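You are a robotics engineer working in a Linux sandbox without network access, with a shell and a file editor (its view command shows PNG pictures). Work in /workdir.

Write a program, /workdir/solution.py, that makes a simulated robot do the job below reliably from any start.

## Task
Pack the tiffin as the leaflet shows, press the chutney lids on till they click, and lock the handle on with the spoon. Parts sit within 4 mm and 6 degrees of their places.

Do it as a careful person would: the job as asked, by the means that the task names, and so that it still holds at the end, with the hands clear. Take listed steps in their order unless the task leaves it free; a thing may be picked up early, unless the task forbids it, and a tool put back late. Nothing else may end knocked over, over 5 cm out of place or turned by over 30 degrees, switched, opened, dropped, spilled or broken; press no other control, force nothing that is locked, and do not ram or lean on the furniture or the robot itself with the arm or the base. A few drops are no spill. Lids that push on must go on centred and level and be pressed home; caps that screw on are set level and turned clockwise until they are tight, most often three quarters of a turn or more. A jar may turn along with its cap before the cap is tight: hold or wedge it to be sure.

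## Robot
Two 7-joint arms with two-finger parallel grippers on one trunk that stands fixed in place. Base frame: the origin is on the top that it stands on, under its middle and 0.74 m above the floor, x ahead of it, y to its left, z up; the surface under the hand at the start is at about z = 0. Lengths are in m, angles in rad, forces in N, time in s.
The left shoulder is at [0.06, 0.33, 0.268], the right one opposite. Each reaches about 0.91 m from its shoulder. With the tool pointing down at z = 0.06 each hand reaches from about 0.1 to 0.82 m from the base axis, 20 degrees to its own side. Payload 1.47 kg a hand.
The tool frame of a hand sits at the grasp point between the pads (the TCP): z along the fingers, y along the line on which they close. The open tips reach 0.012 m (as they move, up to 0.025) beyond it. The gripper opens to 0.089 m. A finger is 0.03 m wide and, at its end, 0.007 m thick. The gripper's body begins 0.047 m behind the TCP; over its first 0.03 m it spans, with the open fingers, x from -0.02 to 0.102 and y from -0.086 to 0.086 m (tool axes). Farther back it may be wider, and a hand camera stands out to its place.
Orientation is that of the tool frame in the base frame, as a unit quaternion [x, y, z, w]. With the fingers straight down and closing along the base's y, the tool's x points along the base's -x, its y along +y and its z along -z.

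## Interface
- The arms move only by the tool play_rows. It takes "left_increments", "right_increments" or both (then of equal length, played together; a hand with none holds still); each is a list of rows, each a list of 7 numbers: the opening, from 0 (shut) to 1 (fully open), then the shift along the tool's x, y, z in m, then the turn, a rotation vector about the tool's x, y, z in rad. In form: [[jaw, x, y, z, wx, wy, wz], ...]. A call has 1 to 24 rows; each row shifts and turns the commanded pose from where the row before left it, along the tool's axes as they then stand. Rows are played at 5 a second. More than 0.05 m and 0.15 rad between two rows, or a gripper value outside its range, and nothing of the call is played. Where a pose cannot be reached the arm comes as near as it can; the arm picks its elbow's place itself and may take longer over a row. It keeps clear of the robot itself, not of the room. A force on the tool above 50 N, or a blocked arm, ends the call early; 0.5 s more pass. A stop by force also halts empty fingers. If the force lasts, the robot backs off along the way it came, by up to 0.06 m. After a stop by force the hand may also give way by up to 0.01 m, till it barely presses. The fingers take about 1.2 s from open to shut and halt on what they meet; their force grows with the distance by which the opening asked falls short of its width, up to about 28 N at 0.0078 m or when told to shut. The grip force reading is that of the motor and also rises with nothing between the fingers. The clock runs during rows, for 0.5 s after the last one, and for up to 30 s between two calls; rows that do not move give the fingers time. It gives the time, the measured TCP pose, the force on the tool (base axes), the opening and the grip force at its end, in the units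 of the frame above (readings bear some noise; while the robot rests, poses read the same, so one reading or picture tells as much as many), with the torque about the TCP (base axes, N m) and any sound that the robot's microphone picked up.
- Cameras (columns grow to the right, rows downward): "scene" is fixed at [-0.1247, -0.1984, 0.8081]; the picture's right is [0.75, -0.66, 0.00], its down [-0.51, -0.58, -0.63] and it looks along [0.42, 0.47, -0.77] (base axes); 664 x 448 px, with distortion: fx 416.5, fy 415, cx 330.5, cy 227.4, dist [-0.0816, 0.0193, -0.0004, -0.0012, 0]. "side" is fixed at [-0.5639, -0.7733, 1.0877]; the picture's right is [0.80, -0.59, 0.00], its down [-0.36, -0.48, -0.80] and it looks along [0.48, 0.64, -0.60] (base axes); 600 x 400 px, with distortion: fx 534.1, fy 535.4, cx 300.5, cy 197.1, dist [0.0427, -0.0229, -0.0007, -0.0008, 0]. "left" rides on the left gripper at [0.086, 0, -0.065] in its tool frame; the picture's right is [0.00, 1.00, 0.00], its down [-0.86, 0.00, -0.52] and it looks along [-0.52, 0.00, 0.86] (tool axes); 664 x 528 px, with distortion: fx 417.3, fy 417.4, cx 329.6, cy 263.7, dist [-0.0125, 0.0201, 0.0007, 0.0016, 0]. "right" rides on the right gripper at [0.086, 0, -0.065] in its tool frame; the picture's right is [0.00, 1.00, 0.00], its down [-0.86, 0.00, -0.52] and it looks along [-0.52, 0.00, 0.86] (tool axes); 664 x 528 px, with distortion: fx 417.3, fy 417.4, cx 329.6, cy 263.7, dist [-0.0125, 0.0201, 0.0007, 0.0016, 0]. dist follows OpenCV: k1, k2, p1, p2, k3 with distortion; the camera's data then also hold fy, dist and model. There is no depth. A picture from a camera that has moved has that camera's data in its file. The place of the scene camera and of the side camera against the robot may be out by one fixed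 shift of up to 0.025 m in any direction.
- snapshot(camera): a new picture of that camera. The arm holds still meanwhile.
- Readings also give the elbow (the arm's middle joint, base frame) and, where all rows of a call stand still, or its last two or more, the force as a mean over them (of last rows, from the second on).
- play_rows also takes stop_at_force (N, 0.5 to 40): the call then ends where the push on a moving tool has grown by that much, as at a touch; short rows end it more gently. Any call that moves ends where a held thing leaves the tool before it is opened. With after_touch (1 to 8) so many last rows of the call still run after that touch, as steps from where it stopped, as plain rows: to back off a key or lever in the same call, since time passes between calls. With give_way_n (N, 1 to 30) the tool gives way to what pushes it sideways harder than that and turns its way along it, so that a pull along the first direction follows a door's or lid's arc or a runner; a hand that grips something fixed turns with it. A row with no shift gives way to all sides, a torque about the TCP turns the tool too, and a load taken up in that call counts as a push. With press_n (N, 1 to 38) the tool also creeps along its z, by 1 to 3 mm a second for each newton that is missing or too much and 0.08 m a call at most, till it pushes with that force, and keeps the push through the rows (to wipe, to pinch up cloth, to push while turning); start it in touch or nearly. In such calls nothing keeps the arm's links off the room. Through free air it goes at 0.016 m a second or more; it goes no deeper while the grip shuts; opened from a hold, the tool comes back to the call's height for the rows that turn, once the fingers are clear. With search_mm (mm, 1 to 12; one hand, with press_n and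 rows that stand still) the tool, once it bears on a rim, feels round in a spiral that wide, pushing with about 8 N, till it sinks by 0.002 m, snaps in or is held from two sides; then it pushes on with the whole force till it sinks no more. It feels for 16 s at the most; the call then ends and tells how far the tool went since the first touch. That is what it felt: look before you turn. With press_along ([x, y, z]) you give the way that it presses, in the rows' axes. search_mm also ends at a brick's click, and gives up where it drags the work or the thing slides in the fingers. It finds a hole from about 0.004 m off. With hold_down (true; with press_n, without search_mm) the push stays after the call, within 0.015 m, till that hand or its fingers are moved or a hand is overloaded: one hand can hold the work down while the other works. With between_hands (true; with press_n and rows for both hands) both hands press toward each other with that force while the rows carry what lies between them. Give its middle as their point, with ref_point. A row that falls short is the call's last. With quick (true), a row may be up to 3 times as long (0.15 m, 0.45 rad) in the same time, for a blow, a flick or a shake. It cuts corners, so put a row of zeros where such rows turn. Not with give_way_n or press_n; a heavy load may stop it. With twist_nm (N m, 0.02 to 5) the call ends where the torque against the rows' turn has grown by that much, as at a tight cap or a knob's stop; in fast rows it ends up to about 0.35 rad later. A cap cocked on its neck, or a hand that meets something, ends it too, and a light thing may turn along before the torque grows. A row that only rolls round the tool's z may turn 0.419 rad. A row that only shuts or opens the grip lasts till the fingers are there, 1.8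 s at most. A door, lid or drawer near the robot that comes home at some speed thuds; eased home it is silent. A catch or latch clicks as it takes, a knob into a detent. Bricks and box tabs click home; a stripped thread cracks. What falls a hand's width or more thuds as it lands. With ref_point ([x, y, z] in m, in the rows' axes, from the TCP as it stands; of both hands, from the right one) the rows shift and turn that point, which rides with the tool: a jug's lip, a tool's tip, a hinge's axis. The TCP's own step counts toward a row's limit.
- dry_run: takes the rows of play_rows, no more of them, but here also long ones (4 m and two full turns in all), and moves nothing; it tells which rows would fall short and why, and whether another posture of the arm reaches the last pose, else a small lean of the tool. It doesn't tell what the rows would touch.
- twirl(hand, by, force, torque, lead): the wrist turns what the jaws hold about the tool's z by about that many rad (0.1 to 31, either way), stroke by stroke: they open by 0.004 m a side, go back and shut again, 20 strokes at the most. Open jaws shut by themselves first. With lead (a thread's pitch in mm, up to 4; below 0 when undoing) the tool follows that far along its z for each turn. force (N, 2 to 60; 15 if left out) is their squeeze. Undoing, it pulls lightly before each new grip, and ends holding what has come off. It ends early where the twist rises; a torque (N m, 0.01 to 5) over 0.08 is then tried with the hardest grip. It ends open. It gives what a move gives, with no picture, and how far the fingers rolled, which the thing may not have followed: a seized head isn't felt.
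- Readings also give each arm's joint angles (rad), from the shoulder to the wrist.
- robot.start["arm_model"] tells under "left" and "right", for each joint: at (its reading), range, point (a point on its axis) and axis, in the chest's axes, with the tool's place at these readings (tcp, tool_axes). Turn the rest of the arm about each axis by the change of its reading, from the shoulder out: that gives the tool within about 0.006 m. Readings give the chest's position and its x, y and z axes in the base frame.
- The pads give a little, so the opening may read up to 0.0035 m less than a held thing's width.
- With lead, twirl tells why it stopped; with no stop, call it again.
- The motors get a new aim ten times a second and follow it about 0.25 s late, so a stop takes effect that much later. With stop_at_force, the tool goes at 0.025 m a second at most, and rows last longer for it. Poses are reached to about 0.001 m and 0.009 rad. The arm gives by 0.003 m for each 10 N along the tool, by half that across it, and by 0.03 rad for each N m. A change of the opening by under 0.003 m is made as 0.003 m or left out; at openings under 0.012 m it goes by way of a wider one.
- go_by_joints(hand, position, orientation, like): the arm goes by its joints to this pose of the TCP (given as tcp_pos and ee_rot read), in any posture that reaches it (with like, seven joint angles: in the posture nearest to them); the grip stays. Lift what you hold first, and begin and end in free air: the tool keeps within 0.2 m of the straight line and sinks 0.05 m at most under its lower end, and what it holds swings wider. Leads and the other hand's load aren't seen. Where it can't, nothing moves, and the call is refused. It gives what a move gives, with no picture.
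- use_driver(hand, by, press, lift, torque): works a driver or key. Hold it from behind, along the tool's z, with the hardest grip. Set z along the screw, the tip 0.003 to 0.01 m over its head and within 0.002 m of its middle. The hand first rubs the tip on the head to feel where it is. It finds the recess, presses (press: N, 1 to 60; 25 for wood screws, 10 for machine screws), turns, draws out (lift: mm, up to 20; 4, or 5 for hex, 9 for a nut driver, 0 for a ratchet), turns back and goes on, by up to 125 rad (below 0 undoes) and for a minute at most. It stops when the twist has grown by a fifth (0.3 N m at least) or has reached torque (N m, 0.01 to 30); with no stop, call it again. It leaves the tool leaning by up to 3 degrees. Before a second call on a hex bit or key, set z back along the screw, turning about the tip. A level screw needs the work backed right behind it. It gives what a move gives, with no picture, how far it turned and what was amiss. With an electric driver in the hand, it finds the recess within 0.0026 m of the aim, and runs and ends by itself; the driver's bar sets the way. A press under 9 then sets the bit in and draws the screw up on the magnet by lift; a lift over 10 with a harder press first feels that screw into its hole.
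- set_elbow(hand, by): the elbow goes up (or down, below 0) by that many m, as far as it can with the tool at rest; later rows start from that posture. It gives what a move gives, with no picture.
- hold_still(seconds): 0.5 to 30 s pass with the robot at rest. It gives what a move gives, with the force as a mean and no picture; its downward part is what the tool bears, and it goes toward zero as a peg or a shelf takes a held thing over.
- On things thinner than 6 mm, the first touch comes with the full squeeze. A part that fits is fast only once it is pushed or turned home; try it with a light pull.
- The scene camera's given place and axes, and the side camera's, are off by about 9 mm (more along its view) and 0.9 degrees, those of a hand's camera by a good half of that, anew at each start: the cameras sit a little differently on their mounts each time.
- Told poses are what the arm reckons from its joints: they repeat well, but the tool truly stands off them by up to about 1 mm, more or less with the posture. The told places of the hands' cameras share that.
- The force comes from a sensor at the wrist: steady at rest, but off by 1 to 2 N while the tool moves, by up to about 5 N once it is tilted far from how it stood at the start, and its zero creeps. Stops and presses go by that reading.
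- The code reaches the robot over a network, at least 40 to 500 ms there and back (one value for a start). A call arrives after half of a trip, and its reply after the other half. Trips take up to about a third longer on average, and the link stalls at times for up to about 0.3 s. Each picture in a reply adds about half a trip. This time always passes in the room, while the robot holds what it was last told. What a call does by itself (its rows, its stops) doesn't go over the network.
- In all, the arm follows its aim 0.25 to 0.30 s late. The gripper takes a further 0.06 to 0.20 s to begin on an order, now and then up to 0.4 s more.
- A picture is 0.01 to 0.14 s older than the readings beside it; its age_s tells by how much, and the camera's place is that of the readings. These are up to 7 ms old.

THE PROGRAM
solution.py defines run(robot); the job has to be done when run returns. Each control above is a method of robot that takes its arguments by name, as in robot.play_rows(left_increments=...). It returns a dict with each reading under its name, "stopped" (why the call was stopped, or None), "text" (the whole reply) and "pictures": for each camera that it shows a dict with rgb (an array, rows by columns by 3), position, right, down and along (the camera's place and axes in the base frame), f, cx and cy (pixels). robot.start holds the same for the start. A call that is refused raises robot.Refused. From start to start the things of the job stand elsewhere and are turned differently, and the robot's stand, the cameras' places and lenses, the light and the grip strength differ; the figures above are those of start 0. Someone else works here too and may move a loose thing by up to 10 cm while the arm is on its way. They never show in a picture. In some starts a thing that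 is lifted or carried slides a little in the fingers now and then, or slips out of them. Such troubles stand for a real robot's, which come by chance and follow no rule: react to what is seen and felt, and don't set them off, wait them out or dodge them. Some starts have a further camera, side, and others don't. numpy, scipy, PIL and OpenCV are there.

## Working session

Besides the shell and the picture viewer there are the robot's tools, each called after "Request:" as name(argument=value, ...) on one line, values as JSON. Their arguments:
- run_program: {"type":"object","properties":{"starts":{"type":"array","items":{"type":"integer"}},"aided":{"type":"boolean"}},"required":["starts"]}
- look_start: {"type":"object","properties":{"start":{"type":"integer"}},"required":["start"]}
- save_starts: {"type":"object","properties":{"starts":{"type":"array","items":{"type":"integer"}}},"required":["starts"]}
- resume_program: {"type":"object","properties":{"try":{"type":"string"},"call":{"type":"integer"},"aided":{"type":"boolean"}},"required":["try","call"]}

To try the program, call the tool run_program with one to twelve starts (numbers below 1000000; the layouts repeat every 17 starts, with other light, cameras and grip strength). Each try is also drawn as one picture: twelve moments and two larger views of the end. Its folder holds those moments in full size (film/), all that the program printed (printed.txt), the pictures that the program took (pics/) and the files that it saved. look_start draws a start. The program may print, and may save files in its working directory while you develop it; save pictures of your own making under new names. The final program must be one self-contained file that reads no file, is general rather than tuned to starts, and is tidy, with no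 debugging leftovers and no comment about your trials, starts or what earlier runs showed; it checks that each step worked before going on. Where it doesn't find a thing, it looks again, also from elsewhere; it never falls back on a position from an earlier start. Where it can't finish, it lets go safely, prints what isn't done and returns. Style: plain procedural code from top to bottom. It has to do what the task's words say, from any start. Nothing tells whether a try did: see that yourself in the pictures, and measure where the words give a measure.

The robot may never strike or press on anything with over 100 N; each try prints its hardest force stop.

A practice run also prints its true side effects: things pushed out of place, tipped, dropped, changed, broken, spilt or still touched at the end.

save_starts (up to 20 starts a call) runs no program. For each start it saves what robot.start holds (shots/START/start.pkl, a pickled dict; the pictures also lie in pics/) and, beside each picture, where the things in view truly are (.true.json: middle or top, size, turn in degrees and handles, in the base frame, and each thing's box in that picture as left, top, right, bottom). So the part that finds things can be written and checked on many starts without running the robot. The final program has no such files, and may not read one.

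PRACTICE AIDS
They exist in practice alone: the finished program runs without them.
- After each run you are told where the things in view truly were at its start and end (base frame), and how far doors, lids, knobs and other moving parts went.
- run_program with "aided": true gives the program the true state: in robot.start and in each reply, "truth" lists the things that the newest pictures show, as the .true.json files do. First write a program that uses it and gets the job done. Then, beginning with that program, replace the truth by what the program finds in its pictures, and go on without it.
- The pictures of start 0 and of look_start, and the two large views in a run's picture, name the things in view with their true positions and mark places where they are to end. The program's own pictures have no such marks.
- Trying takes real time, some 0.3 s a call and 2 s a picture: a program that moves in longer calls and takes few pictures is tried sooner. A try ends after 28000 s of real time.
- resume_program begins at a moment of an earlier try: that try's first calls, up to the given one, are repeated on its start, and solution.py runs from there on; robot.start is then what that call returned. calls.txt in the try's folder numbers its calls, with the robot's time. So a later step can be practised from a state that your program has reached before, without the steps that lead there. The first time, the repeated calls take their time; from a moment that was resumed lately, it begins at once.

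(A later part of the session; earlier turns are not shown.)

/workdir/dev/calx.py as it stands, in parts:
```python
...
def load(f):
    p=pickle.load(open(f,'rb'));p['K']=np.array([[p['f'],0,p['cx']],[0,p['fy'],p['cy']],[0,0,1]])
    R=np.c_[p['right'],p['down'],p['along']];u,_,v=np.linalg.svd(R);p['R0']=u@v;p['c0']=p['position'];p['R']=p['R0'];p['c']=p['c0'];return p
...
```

```bash
cd /workdir && cat src/m5_fit.py src/m6_look.py src/dbg.py dev/r_survey.py dev/build.py dev/off.py dev/fake.py
```

```text
# ---------------------------------------------------------------- finding parts in pictures

def likeness(rgb, tint):
    red, green, red_spread, green_spread = TINTS[tint]
    colour = shares(rgb)
    return np.exp(-0.5 * (((colour[..., 0] - red) / red_spread) ** 2 + ((colour[..., 1] - green) / green_spread) ** 2))


def edge_field(rgb, faint):
    """The way across the edge at each pixel as a doubled angle; its length nears 1 where the edge is plain."""
    across, down = (cv2.Scharr(rgb, cv2.CV_32F, *order, scale=1 / 32) for order in ((1, 0), (0, 1)))
    xx, yy, xy = (cv2.transform(a * b, np.ones((1, 3))) for a, b in ((across, across), (down, down), (across, down)))
    return np.dstack([xx - yy, 2 * xy]) / (xx + yy + faint ** 2)[..., None]


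def doubled(normals):
    return np.c_[normals[:, 0] ** 2 - normals[:, 1] ** 2, 2 * normals[:, 0] * normals[:, 1]]


def behind_wall(points, eye, pose, height):
    """Which points the round wall of a tin, or of the stack, hides from the eye."""
    start = moved(inverse(pose), points)
    way = moved(inverse(pose), eye) - start
    a, b = (way[:, :2] ** 2).sum(axis=1) + 1e-12, (way[:, :2] * start[:, :2]).sum(axis=1)
    root = b * b - a * ((start[:, :2] ** 2).sum(axis=1) - 0.0585 ** 2)
    crossings = (-b + np.sqrt(np.maximum(root, 0)) * np.array([[1], [-1]])) / a
    return (root > 0) & np.any((crossings > 0) & (start[:, 2] + crossings * way[:, 2] < height), axis=0)


def edges_in_view(form, pose, picture):
    """The edge points of a part that a picture shows, in the part's frame, and the way across each in the picture."""
    outlines = []
    for body in form["bodies"]:
        corners = cv2.convexHull(np.float32(project(picture, moved(pose, body))), returnPoints=False).ravel()
        outlines.append(body[np.r_[corners, corners[0]]])
    edges = np.vstack([form["edges"], form["details"], dotted(outlines, 2 * MM if len(outlines) == 1 else 10 * MM)])
    points, eye = moved(pose, edges[:, :3]), picture["pose"][:3, 3]
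    pixels = project(picture, points)
    along = project(picture, moved(pose, edges[:, :3] + 0.2 * MM * edges[:, 3:])) - pixels
    shown = sample(picture["seen"], pixels) > 0
    for wall in picture.get("walls", []) + ([(pose, form["top"] - MM)] if form["plan"][0, 2] == 60 * MM else []):
        shown &= ~behind_wall(points, eye, *wall)
    normals = along[:, ::-1] * (1, -1) / (np.linalg.norm(along, axis=1, keepdims=True) + 1e-9)
    return edges[shown, :3], normals[shown]


def views_of(form, pose, pictures):
    views = [(picture, *edges_in_view(form, pose, picture)) for picture in pictures]
    return [view for view in views if len(view[1]) >= 8]


def edge_scores(views, poses):
    """How well the edges agree with the pictures, from 0 to 1, for each of several nearby poses."""
    total = np.zeros(len(poses))
    for picture, points, normals in views:
        pixels = project(picture, points @ poses[:, :3, :3].transpose(0, 2, 1) + poses[:, None, :3, 3])
        total += (sample(picture["field"], pixels) * doubled(normals)).sum(axis=(1, 2))
    return total / max(16, sum(len(points) for _, points, _ in views))


def edge_score(form, pose, pictures):
    return edge_scores(views_of(form, pose, pictures), pose[None])[0]


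def tint_score(form, tint, pose, pictures):
    values = [np.zeros(1)]
    for picture in pictures:
        pixels = project(picture, moved(pose, form["patch"]))
        values.append(likeness(sample(picture["rgb"], pixels), tint)[sample(picture["seen"], pixels) > 0])
    return np.concatenate(values).mean()


def nearest_edges(picture, pixels, normals, reach):
    """How far along each normal the picture's edge lies, in pixels, and how plain it is."""
    steps = np.arange(-2 * reach - 1, 2 * reach + 1.1, 0.25)
    profile = sample(picture["rgb"], pixels[:, None] + steps[:, None] * normals[:, None])
    slope = np.linalg.norm(ndimage.gaussian_filter1d(profile, 2, axis=1, order=1, mode="nearest"), axis=2) * 4
    before, here, after = slope[:, :-2], slope[:, 1:-1], slope[:, 2:]
    merit = ((here >= before) & (here > after)) * here / (here + 12) * np.exp(-0.5 * (steps[1:-1] / reach) ** 2)
    best = (np.arange(len(pixels)), merit.argmax(axis=1))
    between = (after[best] - before[best]) / (2 * (2 * here[best] - before[best] - after[best]) + 1e-6)
    return steps[1:-1][best[1]] + 0.25 * np.clip(between, -1, 1), (merit[best] > 0) * here[best] ** 2 / (here[best] ** 2 + 40)


def fit(form, pose, pictures, spread, pivot=None):
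    """Moves a part's pose until its edges lie on those of the pictures.

    spread is how far it may be off: three shifts and three turns in the axes of pivot.
    """
    pivot, spread = pose if pivot is None else pivot, np.array(spread) + 1e-7
    rest = inverse(pivot) @ pose
    views, chance, six = views_of(form, pose, pictures), np.random.default_rng(0), np.zeros(6)
    for width in (1, 0.7, 0.4, 0.25, 0.15, 0.08):
        tries = six + np.vstack([np.zeros(6), chance.normal(size=(300, 6))]) * spread * width
        poses = np.tile(np.eye(4), (len(tries), 1, 1))
        poses[:, :3, 3], poses[:, :3, :3] = tries[:, :3], Rotation.from_rotvec(tries[:, 3:]).as_matrix()
        six = tries[(edge_scores(views, pivot @ poses @ rest) - 0.003 * ((tries / spread) ** 2).sum(axis=1)).argmax()]
    for reach in (2.5, 2, 1.5, 1.5):
        poses = [pivot @ twist(six + change) @ rest for change in np.vstack([np.zeros(6), np.diag(spread) * 0.01])]
        rows = [np.zeros((0, 8))]
        for picture, points, normals in views_of(form, poses[0], pictures):
            pixels = np.array([project(picture, moved(nearby, points)) for nearby in poses])
            slopes = ((pixels[1:] - pixels[0]) * normals).sum(axis=2).T * 100
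            rows.append(np.column_stack([slopes, *nearest_edges(picture, pixels[0], normals, reach)]))
        rows, step = np.vstack(rows), np.zeros(6)
        for _ in range(5):
            weight = rows[:, 7] / (1 + ((rows[:, 6] - rows[:, :6] @ step) / (0.5 * reach)) ** 2)
            weighted = rows[:, :6].T * weight
            step = np.linalg.solve(weighted @ rows[:, :6] + np.eye(6), weighted @ rows[:, 6] - six / spread)
        six = six + step * spread
    return pivot @ twist(six) @ rest


def level_spread(form, shift, rise=0.0):
    return shift, shift, rise, 0, 0, shift / 0.06 if form["period"] else 0


def best_views(pictures, pose, count=5):
    """The pictures that see a place from nearest and steepest."""
    def cost(picture):
        way = picture["pose"][:3, 3] - pose[:3, 3]
        return way @ way / way[2]
    near = moved(pose, ring(0.03, 0.02)[::9])
    return sorted((picture for picture in pictures if sample(picture["seen"], project(picture, near)).mean() > 0.6),
                  key=cost)[:count]


def likely_places(form, tint, pictures, box, floor, count):
    """Rough poses at which the pictures, laid flat at the part's height, show its outline and its colour."""
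    step = 1.5 * MM
    size = int((np.hypot(*form["plan"][:, :2].T) + form["plan"][:, 2]).max() / step) + 3
    grid = level_grid(np.add(box, np.array([-1, 1, -1, 1]) * size * step), floor + form["level"], step).astype(np.float32)
    layers, weights = np.zeros(grid.shape, np.float32), np.full(grid.shape[:2], 0.05, np.float32)
    for picture in pictures:
        eye = picture["pose"][:3, 3]
        near = np.ix_(abs(grid[:, 0, 1] - eye[1]) < 0.4, abs(grid[0, :, 0] - eye[0]) < 0.4)
        if min(grid[near].shape) < 3:
            continue
        pixels = project(picture, grid[near])
        flat = cv2.GaussianBlur(sample(picture["rgb"], pixels), (0, 0), 0.6)
        weight = sample(picture["seen"], pixels) * ((eye[2] - grid[0, 0, 2]) / np.linalg.norm(grid[near] - eye, axis=2)) ** 4
        layers[near] += np.dstack([edge_field(flat, 8), likeness(flat, tint)]) * weight[..., None]
        weights[near] += weight
    layers = cv2.split(layers / weights[..., None])
    outlines = [body[np.r_[corners, corners[0]]] for body in form["bodies"]
                for corners in [cv2.convexHull(np.float32(body[:, :2]), returnPoints=False).ravel()]]
    edges = form["edges"][abs(form["edges"][:, 2] - form["level"]) < 2 * MM]
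    edges = dotted(outlines, 2 * MM) if len(outlines) == 1 else np.vstack(
        [edges, form["details"][(abs(form["details"][:, 2] - form["level"]) < 5 * MM) & (len(form["plan"]) > 3)][::2]])
    best, best_yaw = np.zeros(weights.shape), np.zeros(weights.shape)
    for yaw in np.arange(0, form["period"], 2 / size) if len(form["plan"]) > 3 else [0.0]:
        stencil = np.zeros((2 * size + 1, 2 * size + 1, 3), np.float32)
        cells = np.int32(np.round(moved(at(yaw=yaw), edges[:, :3]) / step)) + size
        np.add.at(stencil[..., :2], (cells[:, 1], cells[:, 0]), -doubled(moved(at(yaw=yaw), edges[:, 3:])) / len(cells))
        cells = np.int32(np.round(moved(at(yaw=yaw), form["patch"]) / step)) + size
        np.add.at(stencil[..., 2], (cells[:, 1], cells[:, 0]), 1 / len(cells))
        first, second, colour = (cv2.filter2D(layer, -1, mask, borderType=cv2.BORDER_CONSTANT)
                                 for layer, mask in zip(layers, cv2.split(stencil)))
        score = (first + second) * (colour + 0.1)
        best_yaw[score > best] = yaw
        best = np.maximum(best, score)
    peaks = np.argwhere((best == ndimage.maximum_filter(best, 15)) & (best > 0.04))
    peaks = sorted(map(tuple, peaks), key=lambda peak: -best[peak])[:count]
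    return [at(*grid[peak][:2], floor, best_yaw[peak]) for peak in peaks]


def detect(kind, tint, pictures, box, floor, count):
    """Sightings (score, pose) of a kind of part that stands on a level at height floor within a box, best first."""
    form, found = SHAPES[kind], []
    for pose in likely_places(form, tint, pictures, box, floor, count):
        near = best_views(pictures, pose)
        if form["period"] and len(form["plan"]) <= 3:
            pose = fit(form, pose, near, (2 * MM, 2 * MM, 0, 0, 0, 0))
            pose = max((pose @ at(yaw=yaw) for yaw in np.arange(0, np.pi, 1.5 * DEG)),
                       key=lambda turned: edge_score(form, turned, near[:3]))
        pose = fit(form, pose, near, level_spread(form, 1.5 * MM, 0.3 * MM))
        score = edge_score(form, pose, near) * min(1, 1.6 * tint_score(form, tint, pose, near))
        if kind.endswith("tin"):
            crossed = edge_score(dict(form, edges=CROSS_EDGES, details=CROSS_EDGES[:0]), pose, near) > 0.3
            score *= crossed == (kind == "four-part tin")
        found.append((score, pose))
    return sorted(found, key=lambda sighting: -sighting[0])


# ---------------------------------------------------------------- looking round

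SIGHT = np.array([-0.33, 0, 0.944])
HEADINGS = np.arange(12) * 30 * DEG


def eye_on(spot, distance, heading, pitch=0.0, lean=0.0):
    """The tool pose from which the hand's camera sees a spot clear of the fingers."""
    axes = (tool_down(heading=heading, pitch=pitch) @ twist([0, 0, 0, lean, 0, 0]))[:3, :3]
    return frame(spot - axes @ (LENS + distance * SIGHT), axes)


def parking_posture(hand):
    """A posture high up and as far to the arm's own side as the room allows."""
    around = (POLE_BALLS, np.zeros((0, 4)))
    for bearing in -SENSE[hand] * np.arange(1.1, -0.5, -0.1):
        x, y = SHOULDER[hand][:2] + 0.3 * np.array([np.cos(bearing), np.sin(bearing)])
        joints = joints_for(hand, tool_down(x, y, 0.36, bearing + np.pi), 0)
        if clearance(hand, joints, hand_balls(FULL_OPEN), around) > 0.045:
            break
    return joints


def park(hand):
    goal = state["parked"][hand]
    return np.abs(joints_now(hand) - goal).max() < 0.05 or travel(hand, goal)


def look_from(hand, tools):
    """Takes a picture from the first of some tool poses that the arm can get to."""
    for tool in tools:
        found = best_posture(hand, [tool], hand_balls(opening_now(hand)), surroundings(hand), margin=0.012)
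        if found and travel(hand, found[1][0]):
            return [take_picture(hand)]
    return []


def look_round_the_room():
    """Each hand turns on the spot and takes pictures, before any arm goes anywhere."""
    pictures = []
    for hand in HANDS:
        joints, own = joints_now(hand), []
        for roll in np.copysign(1, joints[6]) * np.linspace(2.6, -2.6, 6):
            if go_to_posture(hand, np.r_[joints[:6], roll]) or not own:
                own.append(take_picture(hand))
        state["balance"][hand] = balance_colours(own)
        for picture in own:
            correct(picture)
        pictures += own
    state["room"] = measure_room(pictures)
    state["parked"] = {hand: parking_posture(hand) for hand in HANDS}
    note("room", [state["room"][key] for key in ("front", "left", "leaflets")])  #DBG
    return pictures


def survey(hand, phase=0):
    """Pictures of the hand's side of the table, from all sorts of heights and angles."""
    manners = ((0.34, 0, 0), (0.36, -0.35, 0.2), (0.45, 0.2, -0.25), (0.33, -0.2, -0.25), (0.42, 0.1, 0.3))
    room, pictures = state["room"], []
    ends = (room["left"] - 0.14, room["left"] - 1.0)
    rows = np.linspace(ends[0], min(0.15, ends[0] - 0.3), 3) if hand == "left" else \
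        np.linspace(ends[1], max(0.0, ends[1] + 0.3), 3)
    spots = [(x, y, 0) for index, y in enumerate(rows) for x in (0.17, 0.35, 0.52)[::1 - 2 * (index % 2)]]
    park(OTHER[hand])
    for index, spot in enumerate(spots, phase):
        distance, pitch, lean = manners[index % len(manners)]
        headings = sorted(HEADINGS, key=lambda heading: -np.cos(heading - 1.3 * index))
        pictures += look_from(hand, [eye_on(np.array(spot), distance + more, heading, pitch, lean)
                                     for more in (0, 0.05) for heading in headings])
    return pictures


import pickle,time
np.set_printoptions(precision=4,suppress=True,linewidth=200)
def note(*a,level=1):
    t=state['now'].get('time_s',0) if 'now' in state else 0
    if level==0 or state.get('offline'):print(f'[{t:.0f}]',*a)
    if not state.get('offline'):
        with open('log.txt','a') as f:print(f'[{t:.1f}]','  '*level,*a,file=f)
def keep(raw,reply,hand,tag=''):
    n=state['count']=state.get('count',-1)+1
    state['truth']=reply.get('truth')
    pickle.dump(dict(raw=raw,truth=reply.get('truth'),hand=hand,opening=opening_now(hand),tool=tool_now(hand),aim=state['aim'][hand],joints={h:joints_now(h) for h in HANDS},tag=tag,mount=state['mount'],balance=state['balance'],room=state.get('room'),parts=state.get('parts')),open(f'p{n:03d}.pkl','wb'))
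    note('picture',n,hand,tag,level=2)
def posts_of_things(ignore):return np.zeros((0,4))
def run(robot):
    state.update(robot=robot,now=dict(robot.start),mount={h:np.zeros(6) for h in HANDS},balance={h:np.ones(3) for h in HANDS})
    state['aim']={h:tool_now(h) for h in HANDS}
    state['tag']='pano'
    P=look_round_the_room()
    state['tag']='survey'
    for hand in HANDS:
        P+=survey(hand)
        calibrate(hand,P)
    print(len(P),state['now']['time_s'])
import sys,glob,re
# usage: build.py [final] [extra files...]
final='final' in sys.argv
mods=sorted(glob.glob('/workdir/src/m*.py'))
txt=''.join(open(m).read() for m in mods)
if final:
    txt=''.join(l for l in txt.splitlines(True) if not l.rstrip().endswith('#DBG')).replace('.Refused as refusal:','.Refused:')
else:
    txt+=open('/workdir/src/dbg.py').read()
    for a in sys.argv[1:]: txt+=open(a).read()
open('/workdir/solution.py','w').write(txt)
print(len(txt.splitlines()),'lines')
import sys,glob,pickle,os
for m in sorted(glob.glob('/workdir/src/m*.py'))+['/workdir/src/dbg.py']: exec(compile(open(m).read(),m,'exec'))
state.update(offline=True,mount={h:np.zeros(6) for h in HANDS},balance={h:np.ones(3) for h in HANDS})
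def reset(): state.update(mount={h:np.zeros(6) for h in HANDS},balance={h:np.ones(3) for h in HANDS})
def loadp(f,use=False):
    d=pickle.load(open(f,'rb'))
    if use: state.update(mount=d['mount'],balance=d['balance'],room=d['room'],parts=d['parts'],now={h+'_joint angles':d['joints'][h] for h in HANDS})
    p=develop(d['raw'],d['hand'],d['tool'],d['opening']);p['d']=d;p['file']=f;return p
def tile(I,n,name='a'):
    I=list(I);H=max(i.shape[0] for i in I);W=max(i.shape[1] for i in I)
    I=[np.pad(np.uint8(np.clip(i,0,255)),((0,H-i.shape[0]),(0,W-i.shape[1]),(0,0))) for i in I]
    while len(I)%n:I.append(I[0]*0)
    cv2.imwrite(f'/workdir/pics/{name}.png',np.vstack([np.hstack(I[i:i+n]) for i in range(0,len(I),n)])[:,:,::-1])
def loadrun(d,cal=True):
    reset();F=sorted(glob.glob(d+'/p*.pkl'));P=[loadp(f) for f in F[:30]]
    for h in HANDS: state['balance'][h]=balance_colours([p for p in P[:12] if p['hand']==h])
    for l in open(d+'/log.txt'):
        if 'mount' in l:
            w=l.split('mount')[1];state['mount'][w.split()[0]]=np.array(w.split('[')[1].split(']')[0].split(),float)/1000
    for p in P:correct(p)
    T={}
    for p in P:
        for o in p['d']['truth'] or []:T[o['name'],round(o['centre'][0],2),round(o['centre'][1],2)]=o
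    return P,list(T.values())
def draw(p,items,zoom=3,pad=15,size=None):
    px=[project(p,moved(pose,edges_in_view(SHAPES[k],pose,p)[0])) for k,pose in items];A=np.vstack(px)
    lo=np.maximum(A.min(0)-pad,0).astype(int);hi=np.minimum(A.max(0)+pad,[664,528]).astype(int)
    if size:zoom=size/max(hi-lo)
    im=cv2.resize(p['raw'][lo[1]:hi[1],lo[0]:hi[0]],None,fx=zoom,fy=zoom,interpolation=cv2.INTER_CUBIC)
    for a,c in zip(px,itertools.cycle([(255,0,255),(0,80,255),(0,255,255)])):
        for u in a: cv2.circle(im,tuple(np.int32(((u-lo+0.5)*zoom-0.5)*16).tolist()),18,c,-1,cv2.LINE_AA,4)
    return im[::-1,::-1]
def fake_go(hand,joints):
    state['now'][hand+'_joint angles']=joints;T=joint_frames(hand,joints)[7]
    state['now'][hand+'_tcp_pos']=T[:3,3];state['now'][hand+'_ee_rot']=Rotation.from_matrix(T[:3,:3]).as_quat();state['aim'][hand]=T
    state['gos']=state.get('gos',0)+1
    if state.get('verbose'):print('  go',hand,joints.round(2),T[:3,3].round(3))
    return True
go_to_posture=fake_go
```

```bash
cd /workdir && cat dev/x_base.py dev/x_all2.py | head -220; ls runs runs/008* | head -80
```

```text
import numpy as np, cv2, pickle
from scipy.spatial.transform import Rotation as Rot
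S={}
def pose(h):
    r=S['r'];return np.array(r[h+'_tcp_pos']),Rot.from_quat(r[h+'_ee_rot']).as_matrix()
def down(yaw=0,pitch=0):
    return Rot.from_euler('z',yaw,degrees=True).as_matrix()@Rot.from_euler('y',-pitch,degrees=True).as_matrix()@np.diag([-1.,1,-1])
def move(h,p,R=None,jaw=None,step=0.04,**kw):
    robot=S['robot']
    p0,R0=pose(h)
    if R is None:R=R0
    if jaw is None: jaw=S.get(h+'jaw',1.)
    S[h+'jaw']=jaw
    p=np.array(p,float)
    w=Rot.from_matrix(R0.T@R).as_rotvec()
    n=int(max(1,np.ceil(np.linalg.norm(p-p0)/step),np.ceil(np.linalg.norm(w)/0.14)))
    rows=[]
    for i in range(n):
        Ri=R0@Rot.from_rotvec(w*i/n).as_matrix()
        rows.append([jaw,*(Ri.T@(p-p0)/n),*(w/n)])
    for i in range(0,n,24):
        S['r']=robot.play_rows(**{h+'_increments':[[float(x) for x in r] for r in rows[i:i+24]]},**kw)
        if S['r']['stopped']: print('STOP',S['r']['stopped']);break
    e=np.linalg.norm(pose(h)[0]-p)
    if e>0.003: print('short',h,p,pose(h)[0])
    return S['r']
CAM=np.array([0.086,0,-0.065]);AL=np.array([-0.519,0,0.855])
def snap(h,name):
    r=S['robot'].snapshot(camera=h)
    p=r['pictures'][h];p['tcp']=pose(h) if h in('left','right') else None;p['truth']=r.get('truth')
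    pickle.dump(p,open(name+'.pkl','wb'))
    return r
def view(h,t,dist,yaw=0,pitch=0,name=None):
    R=down(yaw,pitch)
    a=np.array([-0.36,0,0.933])
    move(h,np.array(t)-R@(CAM+a*dist),R)
    return snap(h,name)
import numpy as np, cv2, pickle
from scipy.spatial.transform import Rotation as Rot
S={}
def pose(h):
    r=S['r'];return np.array(r[h+'_tcp_pos']),Rot.from_quat(r[h+'_ee_rot']).as_matrix()
def down(yaw=0,pitch=0):
    return Rot.from_euler('z',yaw,degrees=True).as_matrix()@Rot.from_euler('y',-pitch,degrees=True).as_matrix()@np.diag([-1.,1,-1])
def move(h,p,R=None,jaw=None,step=0.04,**kw):
    robot=S['robot']
    p0,R0=pose(h)
    if R is None:R=R0
    if jaw is None: jaw=S.get(h+'jaw',1.)
    S[h+'jaw']=jaw
    p=np.array(p,float)
    w=Rot.from_matrix(R0.T@R).as_rotvec()
    n=int(max(1,np.ceil(np.linalg.norm(p-p0)/step),np.ceil(np.linalg.norm(w)/0.14)))
    rows=[]
    for i in range(n):
        Ri=R0@Rot.from_rotvec(w*i/n).as_matrix()
        rows.append([jaw,*(Ri.T@(p-p0)/n),*(w/n)])
    for i in range(0,n,24):
        S['r']=robot.play_rows(**{h+'_increments':[[float(x) for x in r] for r in rows[i:i+24]]},**kw)
        if S['r']['stopped']: print('STOP',S['r']['stopped']);break
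    e=np.linalg.norm(pose(h)[0]-p)
    if e>0.003: print('short',h,p,pose(h)[0])
    return S['r']
CAM=np.array([0.086,0,-0.065]);AL=np.array([-0.519,0,0.855])
def snap(h,name):
    r=S['robot'].snapshot(camera=h)
    p=r['pictures'][h];p['tcp']=pose(h) if h in('left','right') else None;p['truth']=r.get('truth')
    pickle.dump(p,open(name+'.pkl','wb'))
    return r
def view(h,t,dist,yaw=0,pitch=0,name=None):
    R=down(yaw,pitch)
    a=np.array([-0.36,0,0.933])
    move(h,np.array(t)-R@(CAM+a*dist),R)
    return snap(h,name)
SHOULDER={'left':np.array([0.06,0.33,0.268]),'right':np.array([0.06,-0.33,0.268])}
LINKS=np.array([(0,0,0),(0,0,0),(0,0,0),(0.0525,0,0.293),(-0.0775,0,0.3425),(0,0,0),(-0.076,0,0.097)])
def rz(a):
    c,s=np.cos(a),np.sin(a);return np.array([[c,-s,0],[s,c,0],[0,0,1]])
def ry(a):
    c,s=np.cos(a),np.sin(a);return np.array([[c,0,s],[0,1,0],[-s,0,c]])
def frames(h,q):
    sg=-1 if h=='left' else 1
    p=SHOULDER[h];R=np.eye(3);out=[]
    for i in range(7):
        p=p+R@LINKS[i];R=R@(ry(q[i]) if i%2 else rz(sg*q[i]));out.append((p,R))
    out.append((p+R[:,2]*0.1498,R@np.diag([-1.,-1,1])))
    return out
def ik(h,p,R,q3=0.):
    sg=-1 if h=='left' else 1
    w=p-0.2468*R[:,2]-SHOULDER[h]
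    az=np.arctan2(w[1],w[0])
    x=rz(-az)@R[:,0]
    q=np.array([sg*az-q3,-0.2,q3,2.0,0,1.34,-sg*np.arctan2(x[1],x[0])])
    for it in range(100):
        F=frames(h,q)
        e=np.r_[p-F[7][0],0.3*Rot.from_matrix(R@F[7][1].T).as_rotvec()]
        if np.linalg.norm(e)<1e-5:break
        J=np.zeros((6,7))
        for i in (0,1,3,4,5,6):
            a=F[i][1][:,1] if i%2 else sg*F[i][1][:,2]
            J[:,i]=np.r_[np.cross(a,F[7][0]-F[i][0]),0.3*a]
        d=J.T@np.linalg.solve(J@J.T+1e-4*np.eye(6),e);q=q+d/max(1,abs(d).max()/0.3)
    q[6]=(q[6]+np.pi)%(2*np.pi)-np.pi
    return q
def go(h,p,R,q3=0.):
    p=np.array(p,float);q=ik(h,p,R,q3)
    if abs(q[6])>2.95 or q[3]>3.1: print('skip',h,p,q);return False
    try:
        S['r']=S['robot'].go_by_joints(hand=h,position=p.tolist(),orientation=Rot.from_matrix(R).as_quat().tolist(),like=q.tolist())
    except S['robot'].Refused as e:
        print('refused',h,p.round(3),q.round(2),e);return False
    r=S['r']

    return True
def gview(h,t,dist,yaw=0,pitch=0,name=None,q3=0.):
    R=down(yaw,pitch)
    a=np.array([-0.36,0,0.933])
    if go(h,np.array(t)-R@(CAM+a*dist),R,q3): snap(h,name)
np.set_printoptions(precision=4,suppress=True,linewidth=170)
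WORLD=dict(wx=0.72,wy=0.66,lx=0.54,ly=(-0.05,0.41),car=(0.30,0.16))
def balls(h,q):
    F=frames(h,q);B=[]
    def add(i,a,r):B.append((*(F[i][0]+F[i][1]@np.array(a)),r))
    add(2,(0,0,0.27),0.07);add(3,(0,0,0),0.09);add(3,(-0.0775,0,0.05),0.06);add(3,(-0.0775,0,0.2),0.06);add(4,(0,0,0),0.08);add(6,(0,0,-0.1),0.06)
    add(7,(0,0,-0.15),0.05);add(7,(0.09,0,-0.07),0.025);add(7,(0,0.05,0),0.02);add(7,(0,-0.05,0),0.02);add(7,(0,0.06,-0.06),0.03);add(7,(0,-0.06,-0.06),0.03);add(7,(-0.05,0,-0.1),0.04)
    return np.array(B)
def clear(h,q):
    B=balls(h,q);x,y,z,r=B.T;W=WORLD
    d=[W['wx']-x-r,W['wy']-y-r,z-r-0.055,np.maximum.reduce([z-0.28,W['ly'][0]-y,y-W['ly'][1],(W['lx']-x)*0.91+0.41*z])-r,
       np.maximum.reduce([z-0.18,abs(x-W['car'][0])-0.012,abs(y-W['car'][1])-0.065])-r]
    return np.min(d)
def pathclear(h,a,b): return min(clear(h,a+(b-a)*t) for t in np.linspace(0,1,40))
def sgo(h,p,R,q3=0.):
    p=np.array(p,float);q=ik(h,p,R,q3);q0=np.array(S['r'][h+'_joint angles'])
    if clear(h,q)<0.005 or abs(q[6])>2.95 or q[3]>3.1: print('unsafe',h,p,q,clear(h,q));return False
    if pathclear(h,q0,q)<0.003:
        p0,R0=pose(h)
        for dz in (0.1,0.2,0.3):
            a=ik(h,p0+[0,0,dz],R0);b=ik(h,p+[0,0,dz],R)
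            if min(pathclear(h,q0,a),pathclear(h,a,b),pathclear(h,b,q))>0.003:
                go(h,p0+[0,0,dz],R0);go(h,p+[0,0,dz],R);break
        else: print('nopath',h,p);return False
    return go(h,p,R,q3)
def sview(h,t,dist,yaw=0,pitch=0,name=None,q3=0.):
    R=down(yaw,pitch)
    if sgo(h,np.array(t)-R@(CAM+np.array([-0.36,0,0.933])*dist),R,q3): snap(h,name)
    else: print('  missed',name)
def setup(robot):
    S['r']=robot.start
    def keep(f):
        def g(**k):
            r=f(**k);S['r']={**S['r'],**r};return S['r']
        return g
    class W: pass
    w=W();w.Refused=robot.Refused;w.snapshot=robot.snapshot
    for n in('go_by_joints','play_rows','hold_still'):setattr(w,n,keep(getattr(robot,n)))
    S['robot']=w;return w
def snap(h,name):
    S['robot'].hold_still(seconds=0.5)
    r=S['robot'].snapshot(camera=h)
    p=r['pictures'][h];p['tcp']=pose(h) if h in('left','right') else None;p['truth']=r.get('truth');p['state']={k:v for k,v in S['r'].items() if k not in('pictures','truth')}
    pickle.dump(p,open(name+'.pkl','wb'))
    return r
def rel(h,p):
    t,R=pose(h);Rc=np.c_[p['right'],p['down'],p['along']]
    return (np.r_[R.T@(p['position']-t),Rot.from_matrix(R.T@Rc).as_rotvec()]*1000).round(1)
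def jaw(h,w):
    S[h+'jaw']=w/0.0888
    S['robot'].play_rows(**{h+'_increments':[[w/0.0888,0,0,0,0,0,0]]});r=S['robot'].hold_still(seconds=0.5)
    return w,r[h+'_grip_width'],r[h+'_grasp_force'],r[h+'_ft_force']
def tr(h,n,name):
    r=snap(h,name);print('  ',[(o['centre'],o['size'],o['yaw'],o['tilt'],o['foot_top_z']) for o in r['truth'] if n in o['name']],S['r'][h+'_ft_force'],S['r'][h+'_torque'],S['r'][h+'_grip_width'])
def over(h,p,R,w):
    go(h,pose(h)[0]*[1,1,0]+[0,0,0.26],pose(h)[1]);go(h,[p[0],p[1],0.26],R);jaw(h,w);move(h,np.array(p)+[0,0,0.04],R);move(h,p,R,step=0.005,stop_at_force=6)
def up(h,d=0.05):move(h,pose(h)[0]+[0,0,d],step=0.01)
def run(robot):
runs:
002_start0
003_start3
004_start0
005_start12
006_start12
007_start12
008_start12
010_start17
010_start20
010_start23
010_start25
010_start31
010_start34
011_start18
011_start19
011_start21
011_start23
011_start25
011_start26
011_start28
011_start30
011_start32
011_start33
011_start34

runs/008_start12:
calls.txt
film
film.png
laddu.pkl
laddu2.pkl
laddu3.pkl
lid.pkl
lid2.pkl
lid3.pkl
pics
pot.pkl
printed.txt
roll.pkl
roll2.pkl
roll3.pkl
solution.py
```

View /workdir/start0/pics/000_scene.png

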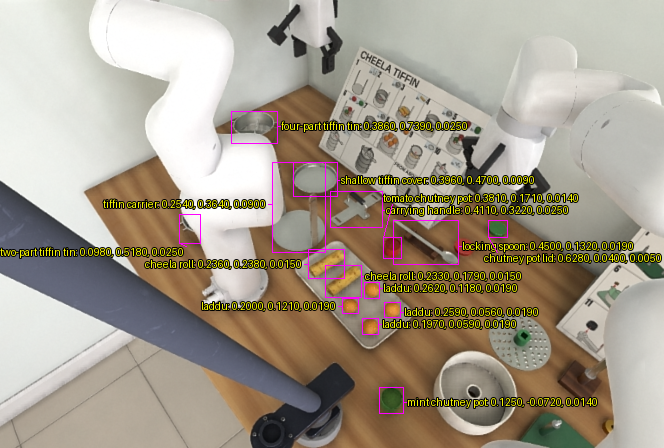

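```bash
cd /workdir && ls pics | head -50; ls shots/0 shots/0/pics; python3 - <<'E'
import json,glob
for s in range(17):
    T={}
    for k in (s,s+17,s+34):
        for f in glob.glob(f'shots/{k}/pics/*.true.json'):
            d=json.load(open(f))
            d=d if isinstance(d,list) else d.get('things',d.get('truth'))
            for o in d:
                T[o['name'],round(o['centre'][0]*20),round(o['centre'][1]*20)]=o
    if s==0: print(list(T.values())[0])
    print(s,' | '.join(f"{o['name'][:9]} {o['centre'][0]:.2f},{o['centre'][1]:.2f}"+(f",{o['yaw']:.0f}" if 'carrier' in o['name'] or 'spoon' in o['name'] else '') for k,o in sorted(T.items()) if 'laddu' not in o['name']))
E
```

```text
a.png
b.png
c.png
leaf.png
m0.png
m12.png
m6.png
shots/0:
pics
start.pkl

shots/0/pics:
000_left.json
000_left.png
000_left.true.json
000_right.json
000_right.png
000_right.true.json
000_scene.json
000_scene.png
000_scene.true.json
000_side.json
000_side.png
000_side.true.json
{'name': 'tiffin carrier', 'centre': [0.254, 0.364, 0.09], 'size': [0.13, 0.13, 0.179], 'yaw': -90.0, 'tilt': 0, 'foot_top_z': [0.0, 0.179], 'box': [34, -4, 200, 61]}
0 carrying  0.41,0.32 | cheela ro 0.23,0.18 | cheela ro 0.24,0.24 | chutney p 0.52,0.06 | chutney p 0.63,0.04 | four-part 0.39,0.74 | locking s 0.45,0.13,-87 | mint chut 0.12,-0.07 | shallow t 0.40,0.47 | tiffin ca 0.25,0.36,-90 | tomato ch 0.38,0.17 | two-part  0.10,0.52 | two-part  0.18,0.67
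1 carrying  0.44,0.24 | cheela ro 0.21,0.10 | cheela ro 0.24,0.15 | chutney p 0.36,-0.05 | four-part 0.46,0.61 | locking s 0.43,0.00,-89 | mint chut 0.56,0.04 | shallow t 0.43,0.40 | tiffin ca 0.25,0.31,-83 | tomato ch 0.49,-0.07 | two-part  0.20,0.48 | two-part  0.24,0.68
2 carrying  0.46,0.16 | cheela ro 0.28,-0.00 | cheela ro 0.28,0.06 | chutney p 0.62,-0.16 | four-part 0.46,0.56 | locking s 0.45,-0.11,-83 | mint chut 0.08,0.16 | shallow t 0.45,0.30 | tiffin ca 0.26,0.21,25 | tomato ch 0.58,-0.07 | two-part  0.21,0.40 | two-part  0.22,0.59
3 carrying  0.46,-0.03 | cheela ro 0.32,-0.23 | cheela ro 0.32,-0.17 | chutney p 0.58,-0.24 | four-part 0.50,0.36 | locking s 0.49,-0.24,-89 | mint chut 0.44,-0.15 | shallow t 0.44,0.17 | tiffin ca 0.29,0.01,-87 | tomato ch 0.09,-0.20 | two-part  0.22,0.37 | two-part  0.23,0.18
4 carrying  0.32,0.13 | cheela ro 0.22,-0.06 | cheela ro 0.23,-0.12 | chutney p 0.41,0.01 | four-part 0.37,0.44 | locking s 0.46,-0.13,-90 | mint chut 0.38,-0.10 | shallow t 0.41,0.27 | tiffin ca 0.13,0.09,10 | tomato ch 0.56,-0.27 | two-part  0.14,0.48 | two-part  0.25,0.27
5 carrying  0.45,0.12 | cheela ro 0.20,-0.11 | cheela ro 0.20,-0.05 | chutney p 0.60,-0.16 | four-part 0.47,0.46 | locking s 0.50,-0.14,-93 | mint chut 0.34,-0.27 | shallow t 0.46,0.27 | tiffin ca 0.27,0.11,-83 | tomato ch 0.54,-0.30 | two-part  0.16,0.48 | two-part  0.21,0.29
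6 carrying  0.46,-0.04 | cheela ro 0.30,-0.19 | cheela ro 0.30,-0.13 | chutney p 0.60,-0.35 | four-part 0.45,0.29 | locking s 0.49,-0.27,-96 | mint chut 0.16,0.00 | shallow t 0.45,0.10 | tiffin ca 0.30,0.03,-90 | tomato ch 0.42,-0.21 | two-part  0.22,0.40 | two-part  0.29,0.19
7 carrying  0.46,-0.03 | cheela ro 0.24,-0.23 | cheela ro 0.25,-0.17 | chutney p 0.36,-0.30 | four-part 0.50,0.36 | locking s 0.51,-0.21,-87 | mint chut 0.38,-0.21 | shallow t 0.43,0.17 | tiffin ca 0.29,-0.01,-94 | tomato ch 0.45,-0.14 | two-part  0.22,0.17 | two-part  0.31,0.39
8 carrying  0.45,0.07 | cheela ro 0.30,-0.09 | cheela ro 0.30,-0.03 | chutney p 0.56,-0.24 | four-part 0.51,0.46 | locking s 0.43,-0.18,-75 | mint chut 0.46,-0.02 | shallow t 0.43,0.22 | tiffin ca 0.28,0.10,179 | tomato ch 0.11,-0.11 | two-part  0.22,0.27 | two-part  0.32,0.48
9 carrying  0.43,0.06 | cheela ro 0.28,-0.12 | cheela ro 0.28,-0.06 | chutney p 0.56,-0.24 | four-part 0.45,0.38 | locking s 0.50,-0.14,-96 | mint chut 0.40,-0.10 | shallow t 0.46,0.20 | tiffin ca 0.22,0.08,-176 | tomato ch 0.42,-0.24 | two-part  0.17,0.46 | two-part  0.22,0.27
10 carrying  0.41,0.30 | cheela ro 0.24,0.15 | cheela ro 0.24,0.21 | chutney p 0.38,0.06 | four-part 0.42,0.70 | locking s 0.45,0.14,-88 | mint chut 0.38,0.16 | shallow t 0.40,0.45 | tiffin ca 0.24,0.35,-9 | tomato ch 0.12,0.02 | two-part  0.11,0.52 | two-part  0.12,0.73
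11 carrying  0.46,-0.01 | cheela ro 0.29,-0.15 | cheela ro 0.29,-0.09 | chutney p 0.09,-0.16 | four-part 0.46,0.37 | locking s 0.46,-0.22,-112 | mint chut 0.25,-0.35 | shallow t 0.44,0.17 | tiffin ca 0.29,0.07,-93 | tomato ch 0.62,-0.22 | two-part  0.22,0.26 | two-part  0.21,0.45
12 carrying  0.46,0.11 | cheela ro 0.32,-0.07 | cheela ro 0.32,-0.01 | chutney p 0.58,-0.15 | four-part 0.49,0.50 | locking s 0.51,-0.08,-90 | mint chut 0.32,0.30 | shallow t 0.43,0.33 | tiffin ca 0.30,0.17,-91 | tomato ch 0.46,-0.02 | two-part  0.21,0.36 | two-part  0.29,0.54
13 carrying  0.41,0.11 | cheela ro 0.25,-0.04 | cheela ro 0.25,0.02 | chutney p 0.39,-0.24 | four-part 0.42,0.47 | locking s 0.40,-0.09,-102 | mint chut 0.58,-0.10 | shallow t 0.41,0.29 | tiffin ca 0.24,0.17,-171 | tomato ch 0.14,-0.03 | two-part  0.17,0.52 | two-part  0.23,0.34
14 carrying  0.46,-0.04 | cheela ro 0.29,-0.20 | cheela ro 0.28,-0.14 | chutney p 0.58,-0.35 | four-part 0.44,0.29 | locking s 0.50,-0.21,-83 | mint chut 0.29,-0.00 | shallow t 0.46,0.09 | tiffin ca 0.17,0.01,-94 | tomato ch 0.42,-0.19 | two-part  0.26,0.41 | two-part  0.28,0.21
15 carrying  0.46,0.26 | cheela ro 0.21,0.08 | cheela ro 0.20,0.14 | chutney p 0.55,-0.00 | four-part 0.50,0.62 | locking s 0.50,0.09,-84 | mint chut 0.35,0.03 | shallow t 0.46,0.41 | tiffin ca 0.24,0.30,115 | tomato ch 0.63,0.06 | two-part  0.17,0.48 | two-part  0.18,0.68
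16 carrying  0.46,-0.04 | cheela ro 0.31,-0.20 | cheela ro 0.31,-0.14 | chutney p 0.43,-0.17 | chutney p 0.43,-0.17 | four-part 0.50,0.34 | locking s 0.51,-0.23,-88 | mint chut 0.61,-0.28 | shallow t 0.46,0.09 | tiffin ca 0.16,0.01,-75 | tomato ch 0.17,-0.19 | two-part  0.31,0.19 | two-part  0.34,0.35
```

```bash
cd /workdir && sed -n '/^def run/,$p' dev/x_all2.py; cat runs/008_start12/printed.txt | cut -c1-300 | head -80
```

```text
def run(robot):
   8.8 [([0.279, -0.121, 0.019], 0), ([0.272, -0.183, 0.019], 0), ([0.341, -0.128, 0.019], 0), ([0.334, -0.19, 0.019], 0)]
   42.2 [([0.279, -0.121, 0.019], 0), ([0.272, -0.183, 0.019], 0), ([0.341, -0.128, 0.019], 0), ([0.334, -0.19, 0.019], 0)]
   59.4 [([0.279, -0.121, 0.019], 0), ([0.272, -0.183, 0.019], 0), ([0.341, -0.128, 0.019], 0), ([0.334, -0.19, 0.019], 0)]
laddu (0.034, 0.034, 0.0, [0.0, 0.1, -0.2])
laddu (0.031, 0.032, 1.6, [0.0, 0.1, 0.0])
laddu (0.028, 0.032, 12.0, [-0.1, 0.1, 0.2])
   71.5 [([0.279, -0.122, 0.07], 0), ([0.272, -0.183, 0.019], 0), ([0.341, -0.128, 0.019], 0), ([0.334, -0.19, 0.019], 0)]
   80.2 [([0.279, -0.121, 0.019], 0), ([0.272, -0.183, 0.019], 0), ([0.341, -0.128, 0.019], 0), ([0.334, -0.19, 0.019], 0)]
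   83.0 [([0.279, -0.121, 0.019], 0), ([0.272, -0.183, 0.019], 0), ([0.341, -0.128, 0.019], 0), ([0.334, -0.19, 0.019], 0)]
   85.7 [([0.279, -0.121, 0.019], 0), ([0.272, -0.183, 0.019], 0), ([0.341, -0.128, 0.019], 0), ([0.334, -0.19, 0.019], 0)]
   90.3 [([0.279, -0.121, 0.019], 0), ([0.272, -0.183, 0.019], 0), ([0.341, -0.128, 0.019], 0), ([0.334, -0.19, 0.019], 0)]
   123.9 [([0.279, -0.121, 0.019], 0), ([0.272, -0.183, 0.019], 0), ([0.341, -0.128, 0.019], 0), ([0.334, -0.19, 0.019], 0)]
roll (0.03, 0.03, 0.0, [-0.2, 0.2, -0.2])
roll (0.027, 0.0272, 1.2, [-0.1, 0.4, 0.0])
roll (0.024, 0.0244, 2.5, [-0.2, 0.2, 0.3])
[([0.322, -0.006, 0.065], -8.0, 0, {'size': [0.084, 0.028, 0.022]}), ([0.316, -0.066, 0.015], -3.0, 0, {'size': [0.084, 0.028, 0.022]})]
   151.9 [([0.279, -0.121, 0.019], 0), ([0.272, -0.183, 0.019], 0), ([0.341, -0.128, 0.019], 0), ([0.334, -0.19, 0.019], 0)]
roll (0.028, 0.028, 0.0, [0.0, 0.2, -0.3])
roll (0.025, 0.0256, 0.4, [-0.1, 0.3, -0.2])
roll (0.022, 0.0212, 0.0, [-0.1, 0.4, -0.4])
roll (0.019, 0.0208, 4.6, [-0.2, 0.2, -0.2])
roll (0.016, 0.0192, 11.2, [-0.1, 0.4, 0.0])
roll (0.0, 0.012, 21.9, [-0.3, 0.4, -0.3])
[([0.322, -0.006, 0.015], -8.0, 0, {'size': [0.084, 0.028, 0.022]}), ([0.316, -0.067, 0.065], -3.0, 0, {'size': [0.084, 0.028, 0.022]})]
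[([0.322, -0.006, 0.015], -8.0, 0, {'size': [0.084, 0.028, 0.022]}), ([0.316, -0.066, 0.015], -3.0, 0, {'size': [0.084, 0.028, 0.022]})]
   200.4 [([0.271, -0.124, 0.018], 35), ([0.272, -0.183, 0.019], 0), ([0.349, -0.131, 0.018], 35), ([0.34, -0.183, 0.018], 35)]
laddu (0.032, 0.0316, 0.0, [-0.3, 0.2, -0.3])
laddu (0.029, 0.0312, 5.6, [-0.1, 0.2, 0.1])
laddu (0.026, 0.0312, 15.7, [-0.2, 0.2, 0.1])
laddu (0.023, 0.0312, 26.9, [-0.3, 0.0, -0.1])
laddu (0.02, 0.0312, 27.1, [-0.2, 0.2, 0.1])
laddu (0.0, 0.0312, 27.4, [-0.2, 0.1, -0.1])
   220.2 [([0.27, -0.124, 0.018], 35), ([0.272, -0.192, 0.018], 35), ([0.349, -0.131, 0.018], 35), ([0.34, -0.183, 0.067], 35)]
[([0.272, -0.124, 0.018], 88.0, 35, {'size': [0.033, 0.033, 0.031]}), ([0.274, -0.192, 0.018], 159.0, 35, {'size': [0.033, 0.033, 0.031]}), ([0.351, -0.131, 0.018], -132.0, 35, {'size': [0.033, 0.033, 0.031]}), ([0.342, -0.182, 0.018], -62.0, 35, {'size': [0.033, 0.033, 0.031]})]
[([0.585, -0.149, 0.005], -102.0, 0, {'size': [0.046, 0.046, 0.01]})]
lid (0.047, 0.0468, 0.0, [0.1, 0.3, -0.1])
lid (0.044, 0.0448, 1.7, [0.0, 0.1, -0.1])
lid (0.041, 0.0448, 15.6, [0.1, 0.1, 0.1])
lid (0.038, 0.0448, 27.4, [-0.1, 0.0, -0.3])
[0.4548, -0.023, 0.0609] [-0.2, 0.5, -0.4] 0.0448 [0.457, -0.024, 0.041] ["right joints allow a turn about the tool's z of: [6.283, -1.222]", 'head pan, tilt: [0.38, 1.004]']
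[0.455, -0.0232, 0.0598] [0.2, 0.4, -0.4] 0.0448 [0.457, -0.024, 0.039] ["right joints allow a turn about the tool's z of: [6.283, -1.222]", 'head pan, tilt: [0.38, 1.004]']
[0.4551, -0.023, 0.0587] [0.0, -0.1, -0.3] 0.0448 [0.456, -0.024, 0.038] ["right joints allow a turn about the tool's z of: [6.283, -1.222]", 'head pan, tilt: [0.38, 1.004]']
[0.4549, -0.0229, 0.0577] [0.0, 0.2, -0.3] 0.0448 [0.456, -0.024, 0.037] ["right joints allow a turn about the tool's z of: [6.283, -1.222]", 'head pan, tilt: [0.38, 1.004]']
[0.4548, -0.0231, 0.0554] [0.0, 0.3, -0.6] 0.0448 [0.456, -0.024, 0.035] ["right joints allow a turn about the tool's z of: [6.283, -1.222]", 'head pan, tilt: [0.38, 1.004]']
[0.4549, -0.0231, 0.0545] [0.1, 0.2, -0.4] 0.0448 [0.456, -0.024, 0.034] ["right joints allow a turn about the tool's z of: [6.283, -1.222]", 'head pan, tilt: [0.38, 1.004]']
[0.4548, -0.0231, 0.0535] [0.1, 0.3, -0.3] 0.0448 [0.456, -0.024, 0.033] ["right joints allow a turn about the tool's z of: [6.283, -1.222]", 'head pan, tilt: [0.38, 1.004]']
[0.4548, -0.023, 0.0527] [0.0, 0.8, 0.5] 0.0448 [0.456, -0.024, 0.032] ["right joints allow a turn about the tool's z of: [6.283, -1.222]", 'head pan, tilt: [0.38, 1.004]']
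[0.4547, -0.0229, 0.0524] [-0.6, 0.5, 2.2] 0.0448 [0.456, -0.023, 0.032] ["right joints allow a turn about the tool's z of: [6.283, -1.222]", 'head pan, tilt: [0.38, 1.004]']
[0.4543, -0.0229, 0.0498] [0.1, 0.4, -0.2] 0.0448 [0.456, -0.024, 0.029] ["right joints allow a turn about the tool's z of: [6.283, -1.222]", 'head pan, tilt: [0.38, 1.004]']
[0.4545, -0.0227, 0.0489] [-0.1, 0.3, -0.4] 0.0448 [0.456, -0.023, 0.029] ["right joints allow a turn about the tool's z of: [6.283, -1.222]", 'head pan, tilt: [0.38, 1.004]']
[0.4547, -0.0229, 0.0476] [-0.1, 0.3, -0.2] 0.0448 [0.456, -0.023, 0.028] ["right joints allow a turn about the tool's z of: [6.283, -1.222]", 'head pan, tilt: [0.38, 1.004]']
[0.4544, -0.0229, 0.047] [0.0, 0.2, -0.2] 0.0448 [0.456, -0.024, 0.026] ["right joints allow a turn about the tool's z of: [6.283, -1.222]", 'head pan, tilt: [0.38, 1.004]']
[0.4551, -0.0227, 0.0459] [-0.2, -0.2, 1.7] 0.0448 [0.457, -0.023, 0.026] ["right joints allow a turn about the tool's z of: [6.283, -1.222]", 'head pan, tilt: [0.38, 1.004]']
[0.4552, -0.0226, 0.0459] [-0.7, -0.7, 4.5] 0.0448 [0.457, -0.023, 0.026] ["right joints allow a turn about the tool's z of: [6.283, -1.222]", 'head pan, tilt: [0.38, 1.004]']
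[0.4552, -0.0226, 0.0458] [-0.3, -0.5, 6.2] 0.0448 [0.457, -0.023, 0.026] ["right joints allow a turn about the tool's z of: [6.283, -1.222]", 'head pan, tilt: [0.38, 1.004]']
[0.4552, -0.0225, 0.0458] [-1.2, -1.2, 8.2] 0.0448 [0.457, -0.023, 0.026] ["right joints allow a turn about the tool's z of: [6.283, -1.222]", 'head pan, tilt: [0.38, 1.004]']
[0.4555, -0.0222, 0.0457] [-1.7, -1.8, 10.4] 0.0448 [0.457, -0.023, 0.026] ["right joints allow a turn about the tool's z of: [6.283, -1.222]", 'head pan, tilt: [0.38, 1.004]']
[0.456, -0.022, 0.0457] [-3.7, -1.7, 13.5] 0.0448 [0.458, -0.023, 0.026] ["right joints allow a turn about the tool's z of: [6.283, -1.222]", 'head pan, tilt: [0.38, 1.004]']
[0.4565, -0.0217, 0.0455] [-4.0, -1.7, 14.7] 0.0448 [0.458, -0.022, 0.026] ["right joints allow a turn about the tool's z of: [6.283, -1.222]", 'head pan, tilt: [0.38, 1.004]']
short right [ 0.4564 -0.022   0.0955] [ 0.4554 -0.0227  0.0906]
[([0.458, -0.023, 0.026], -102.0, 0, {'size': [0.046, 0.046, 0.01]})] [([0.458, -0.023, 0.014], 5.0, 0, {'size': [0.04, 0.04, 0.028]})]
unsafe right [ 0.4 -0.3  0.3] [ 0.088  -0.4696  0.      2.2807  0.      1.3305 -3.0536] 0.2100000363636215
pot (0.042, 0.042, 0.0, [0.0, 0.1, -0.5])
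pot (0.039, 0.0392, 0.6, [0.1, 0.2, -0.3])
pot (0.036, 0.0384, 7.8, [0.1, 0.1, 0.2])
pot (0.033, 0.038, 17.4, [0.0, 0.2, 0.5])
```

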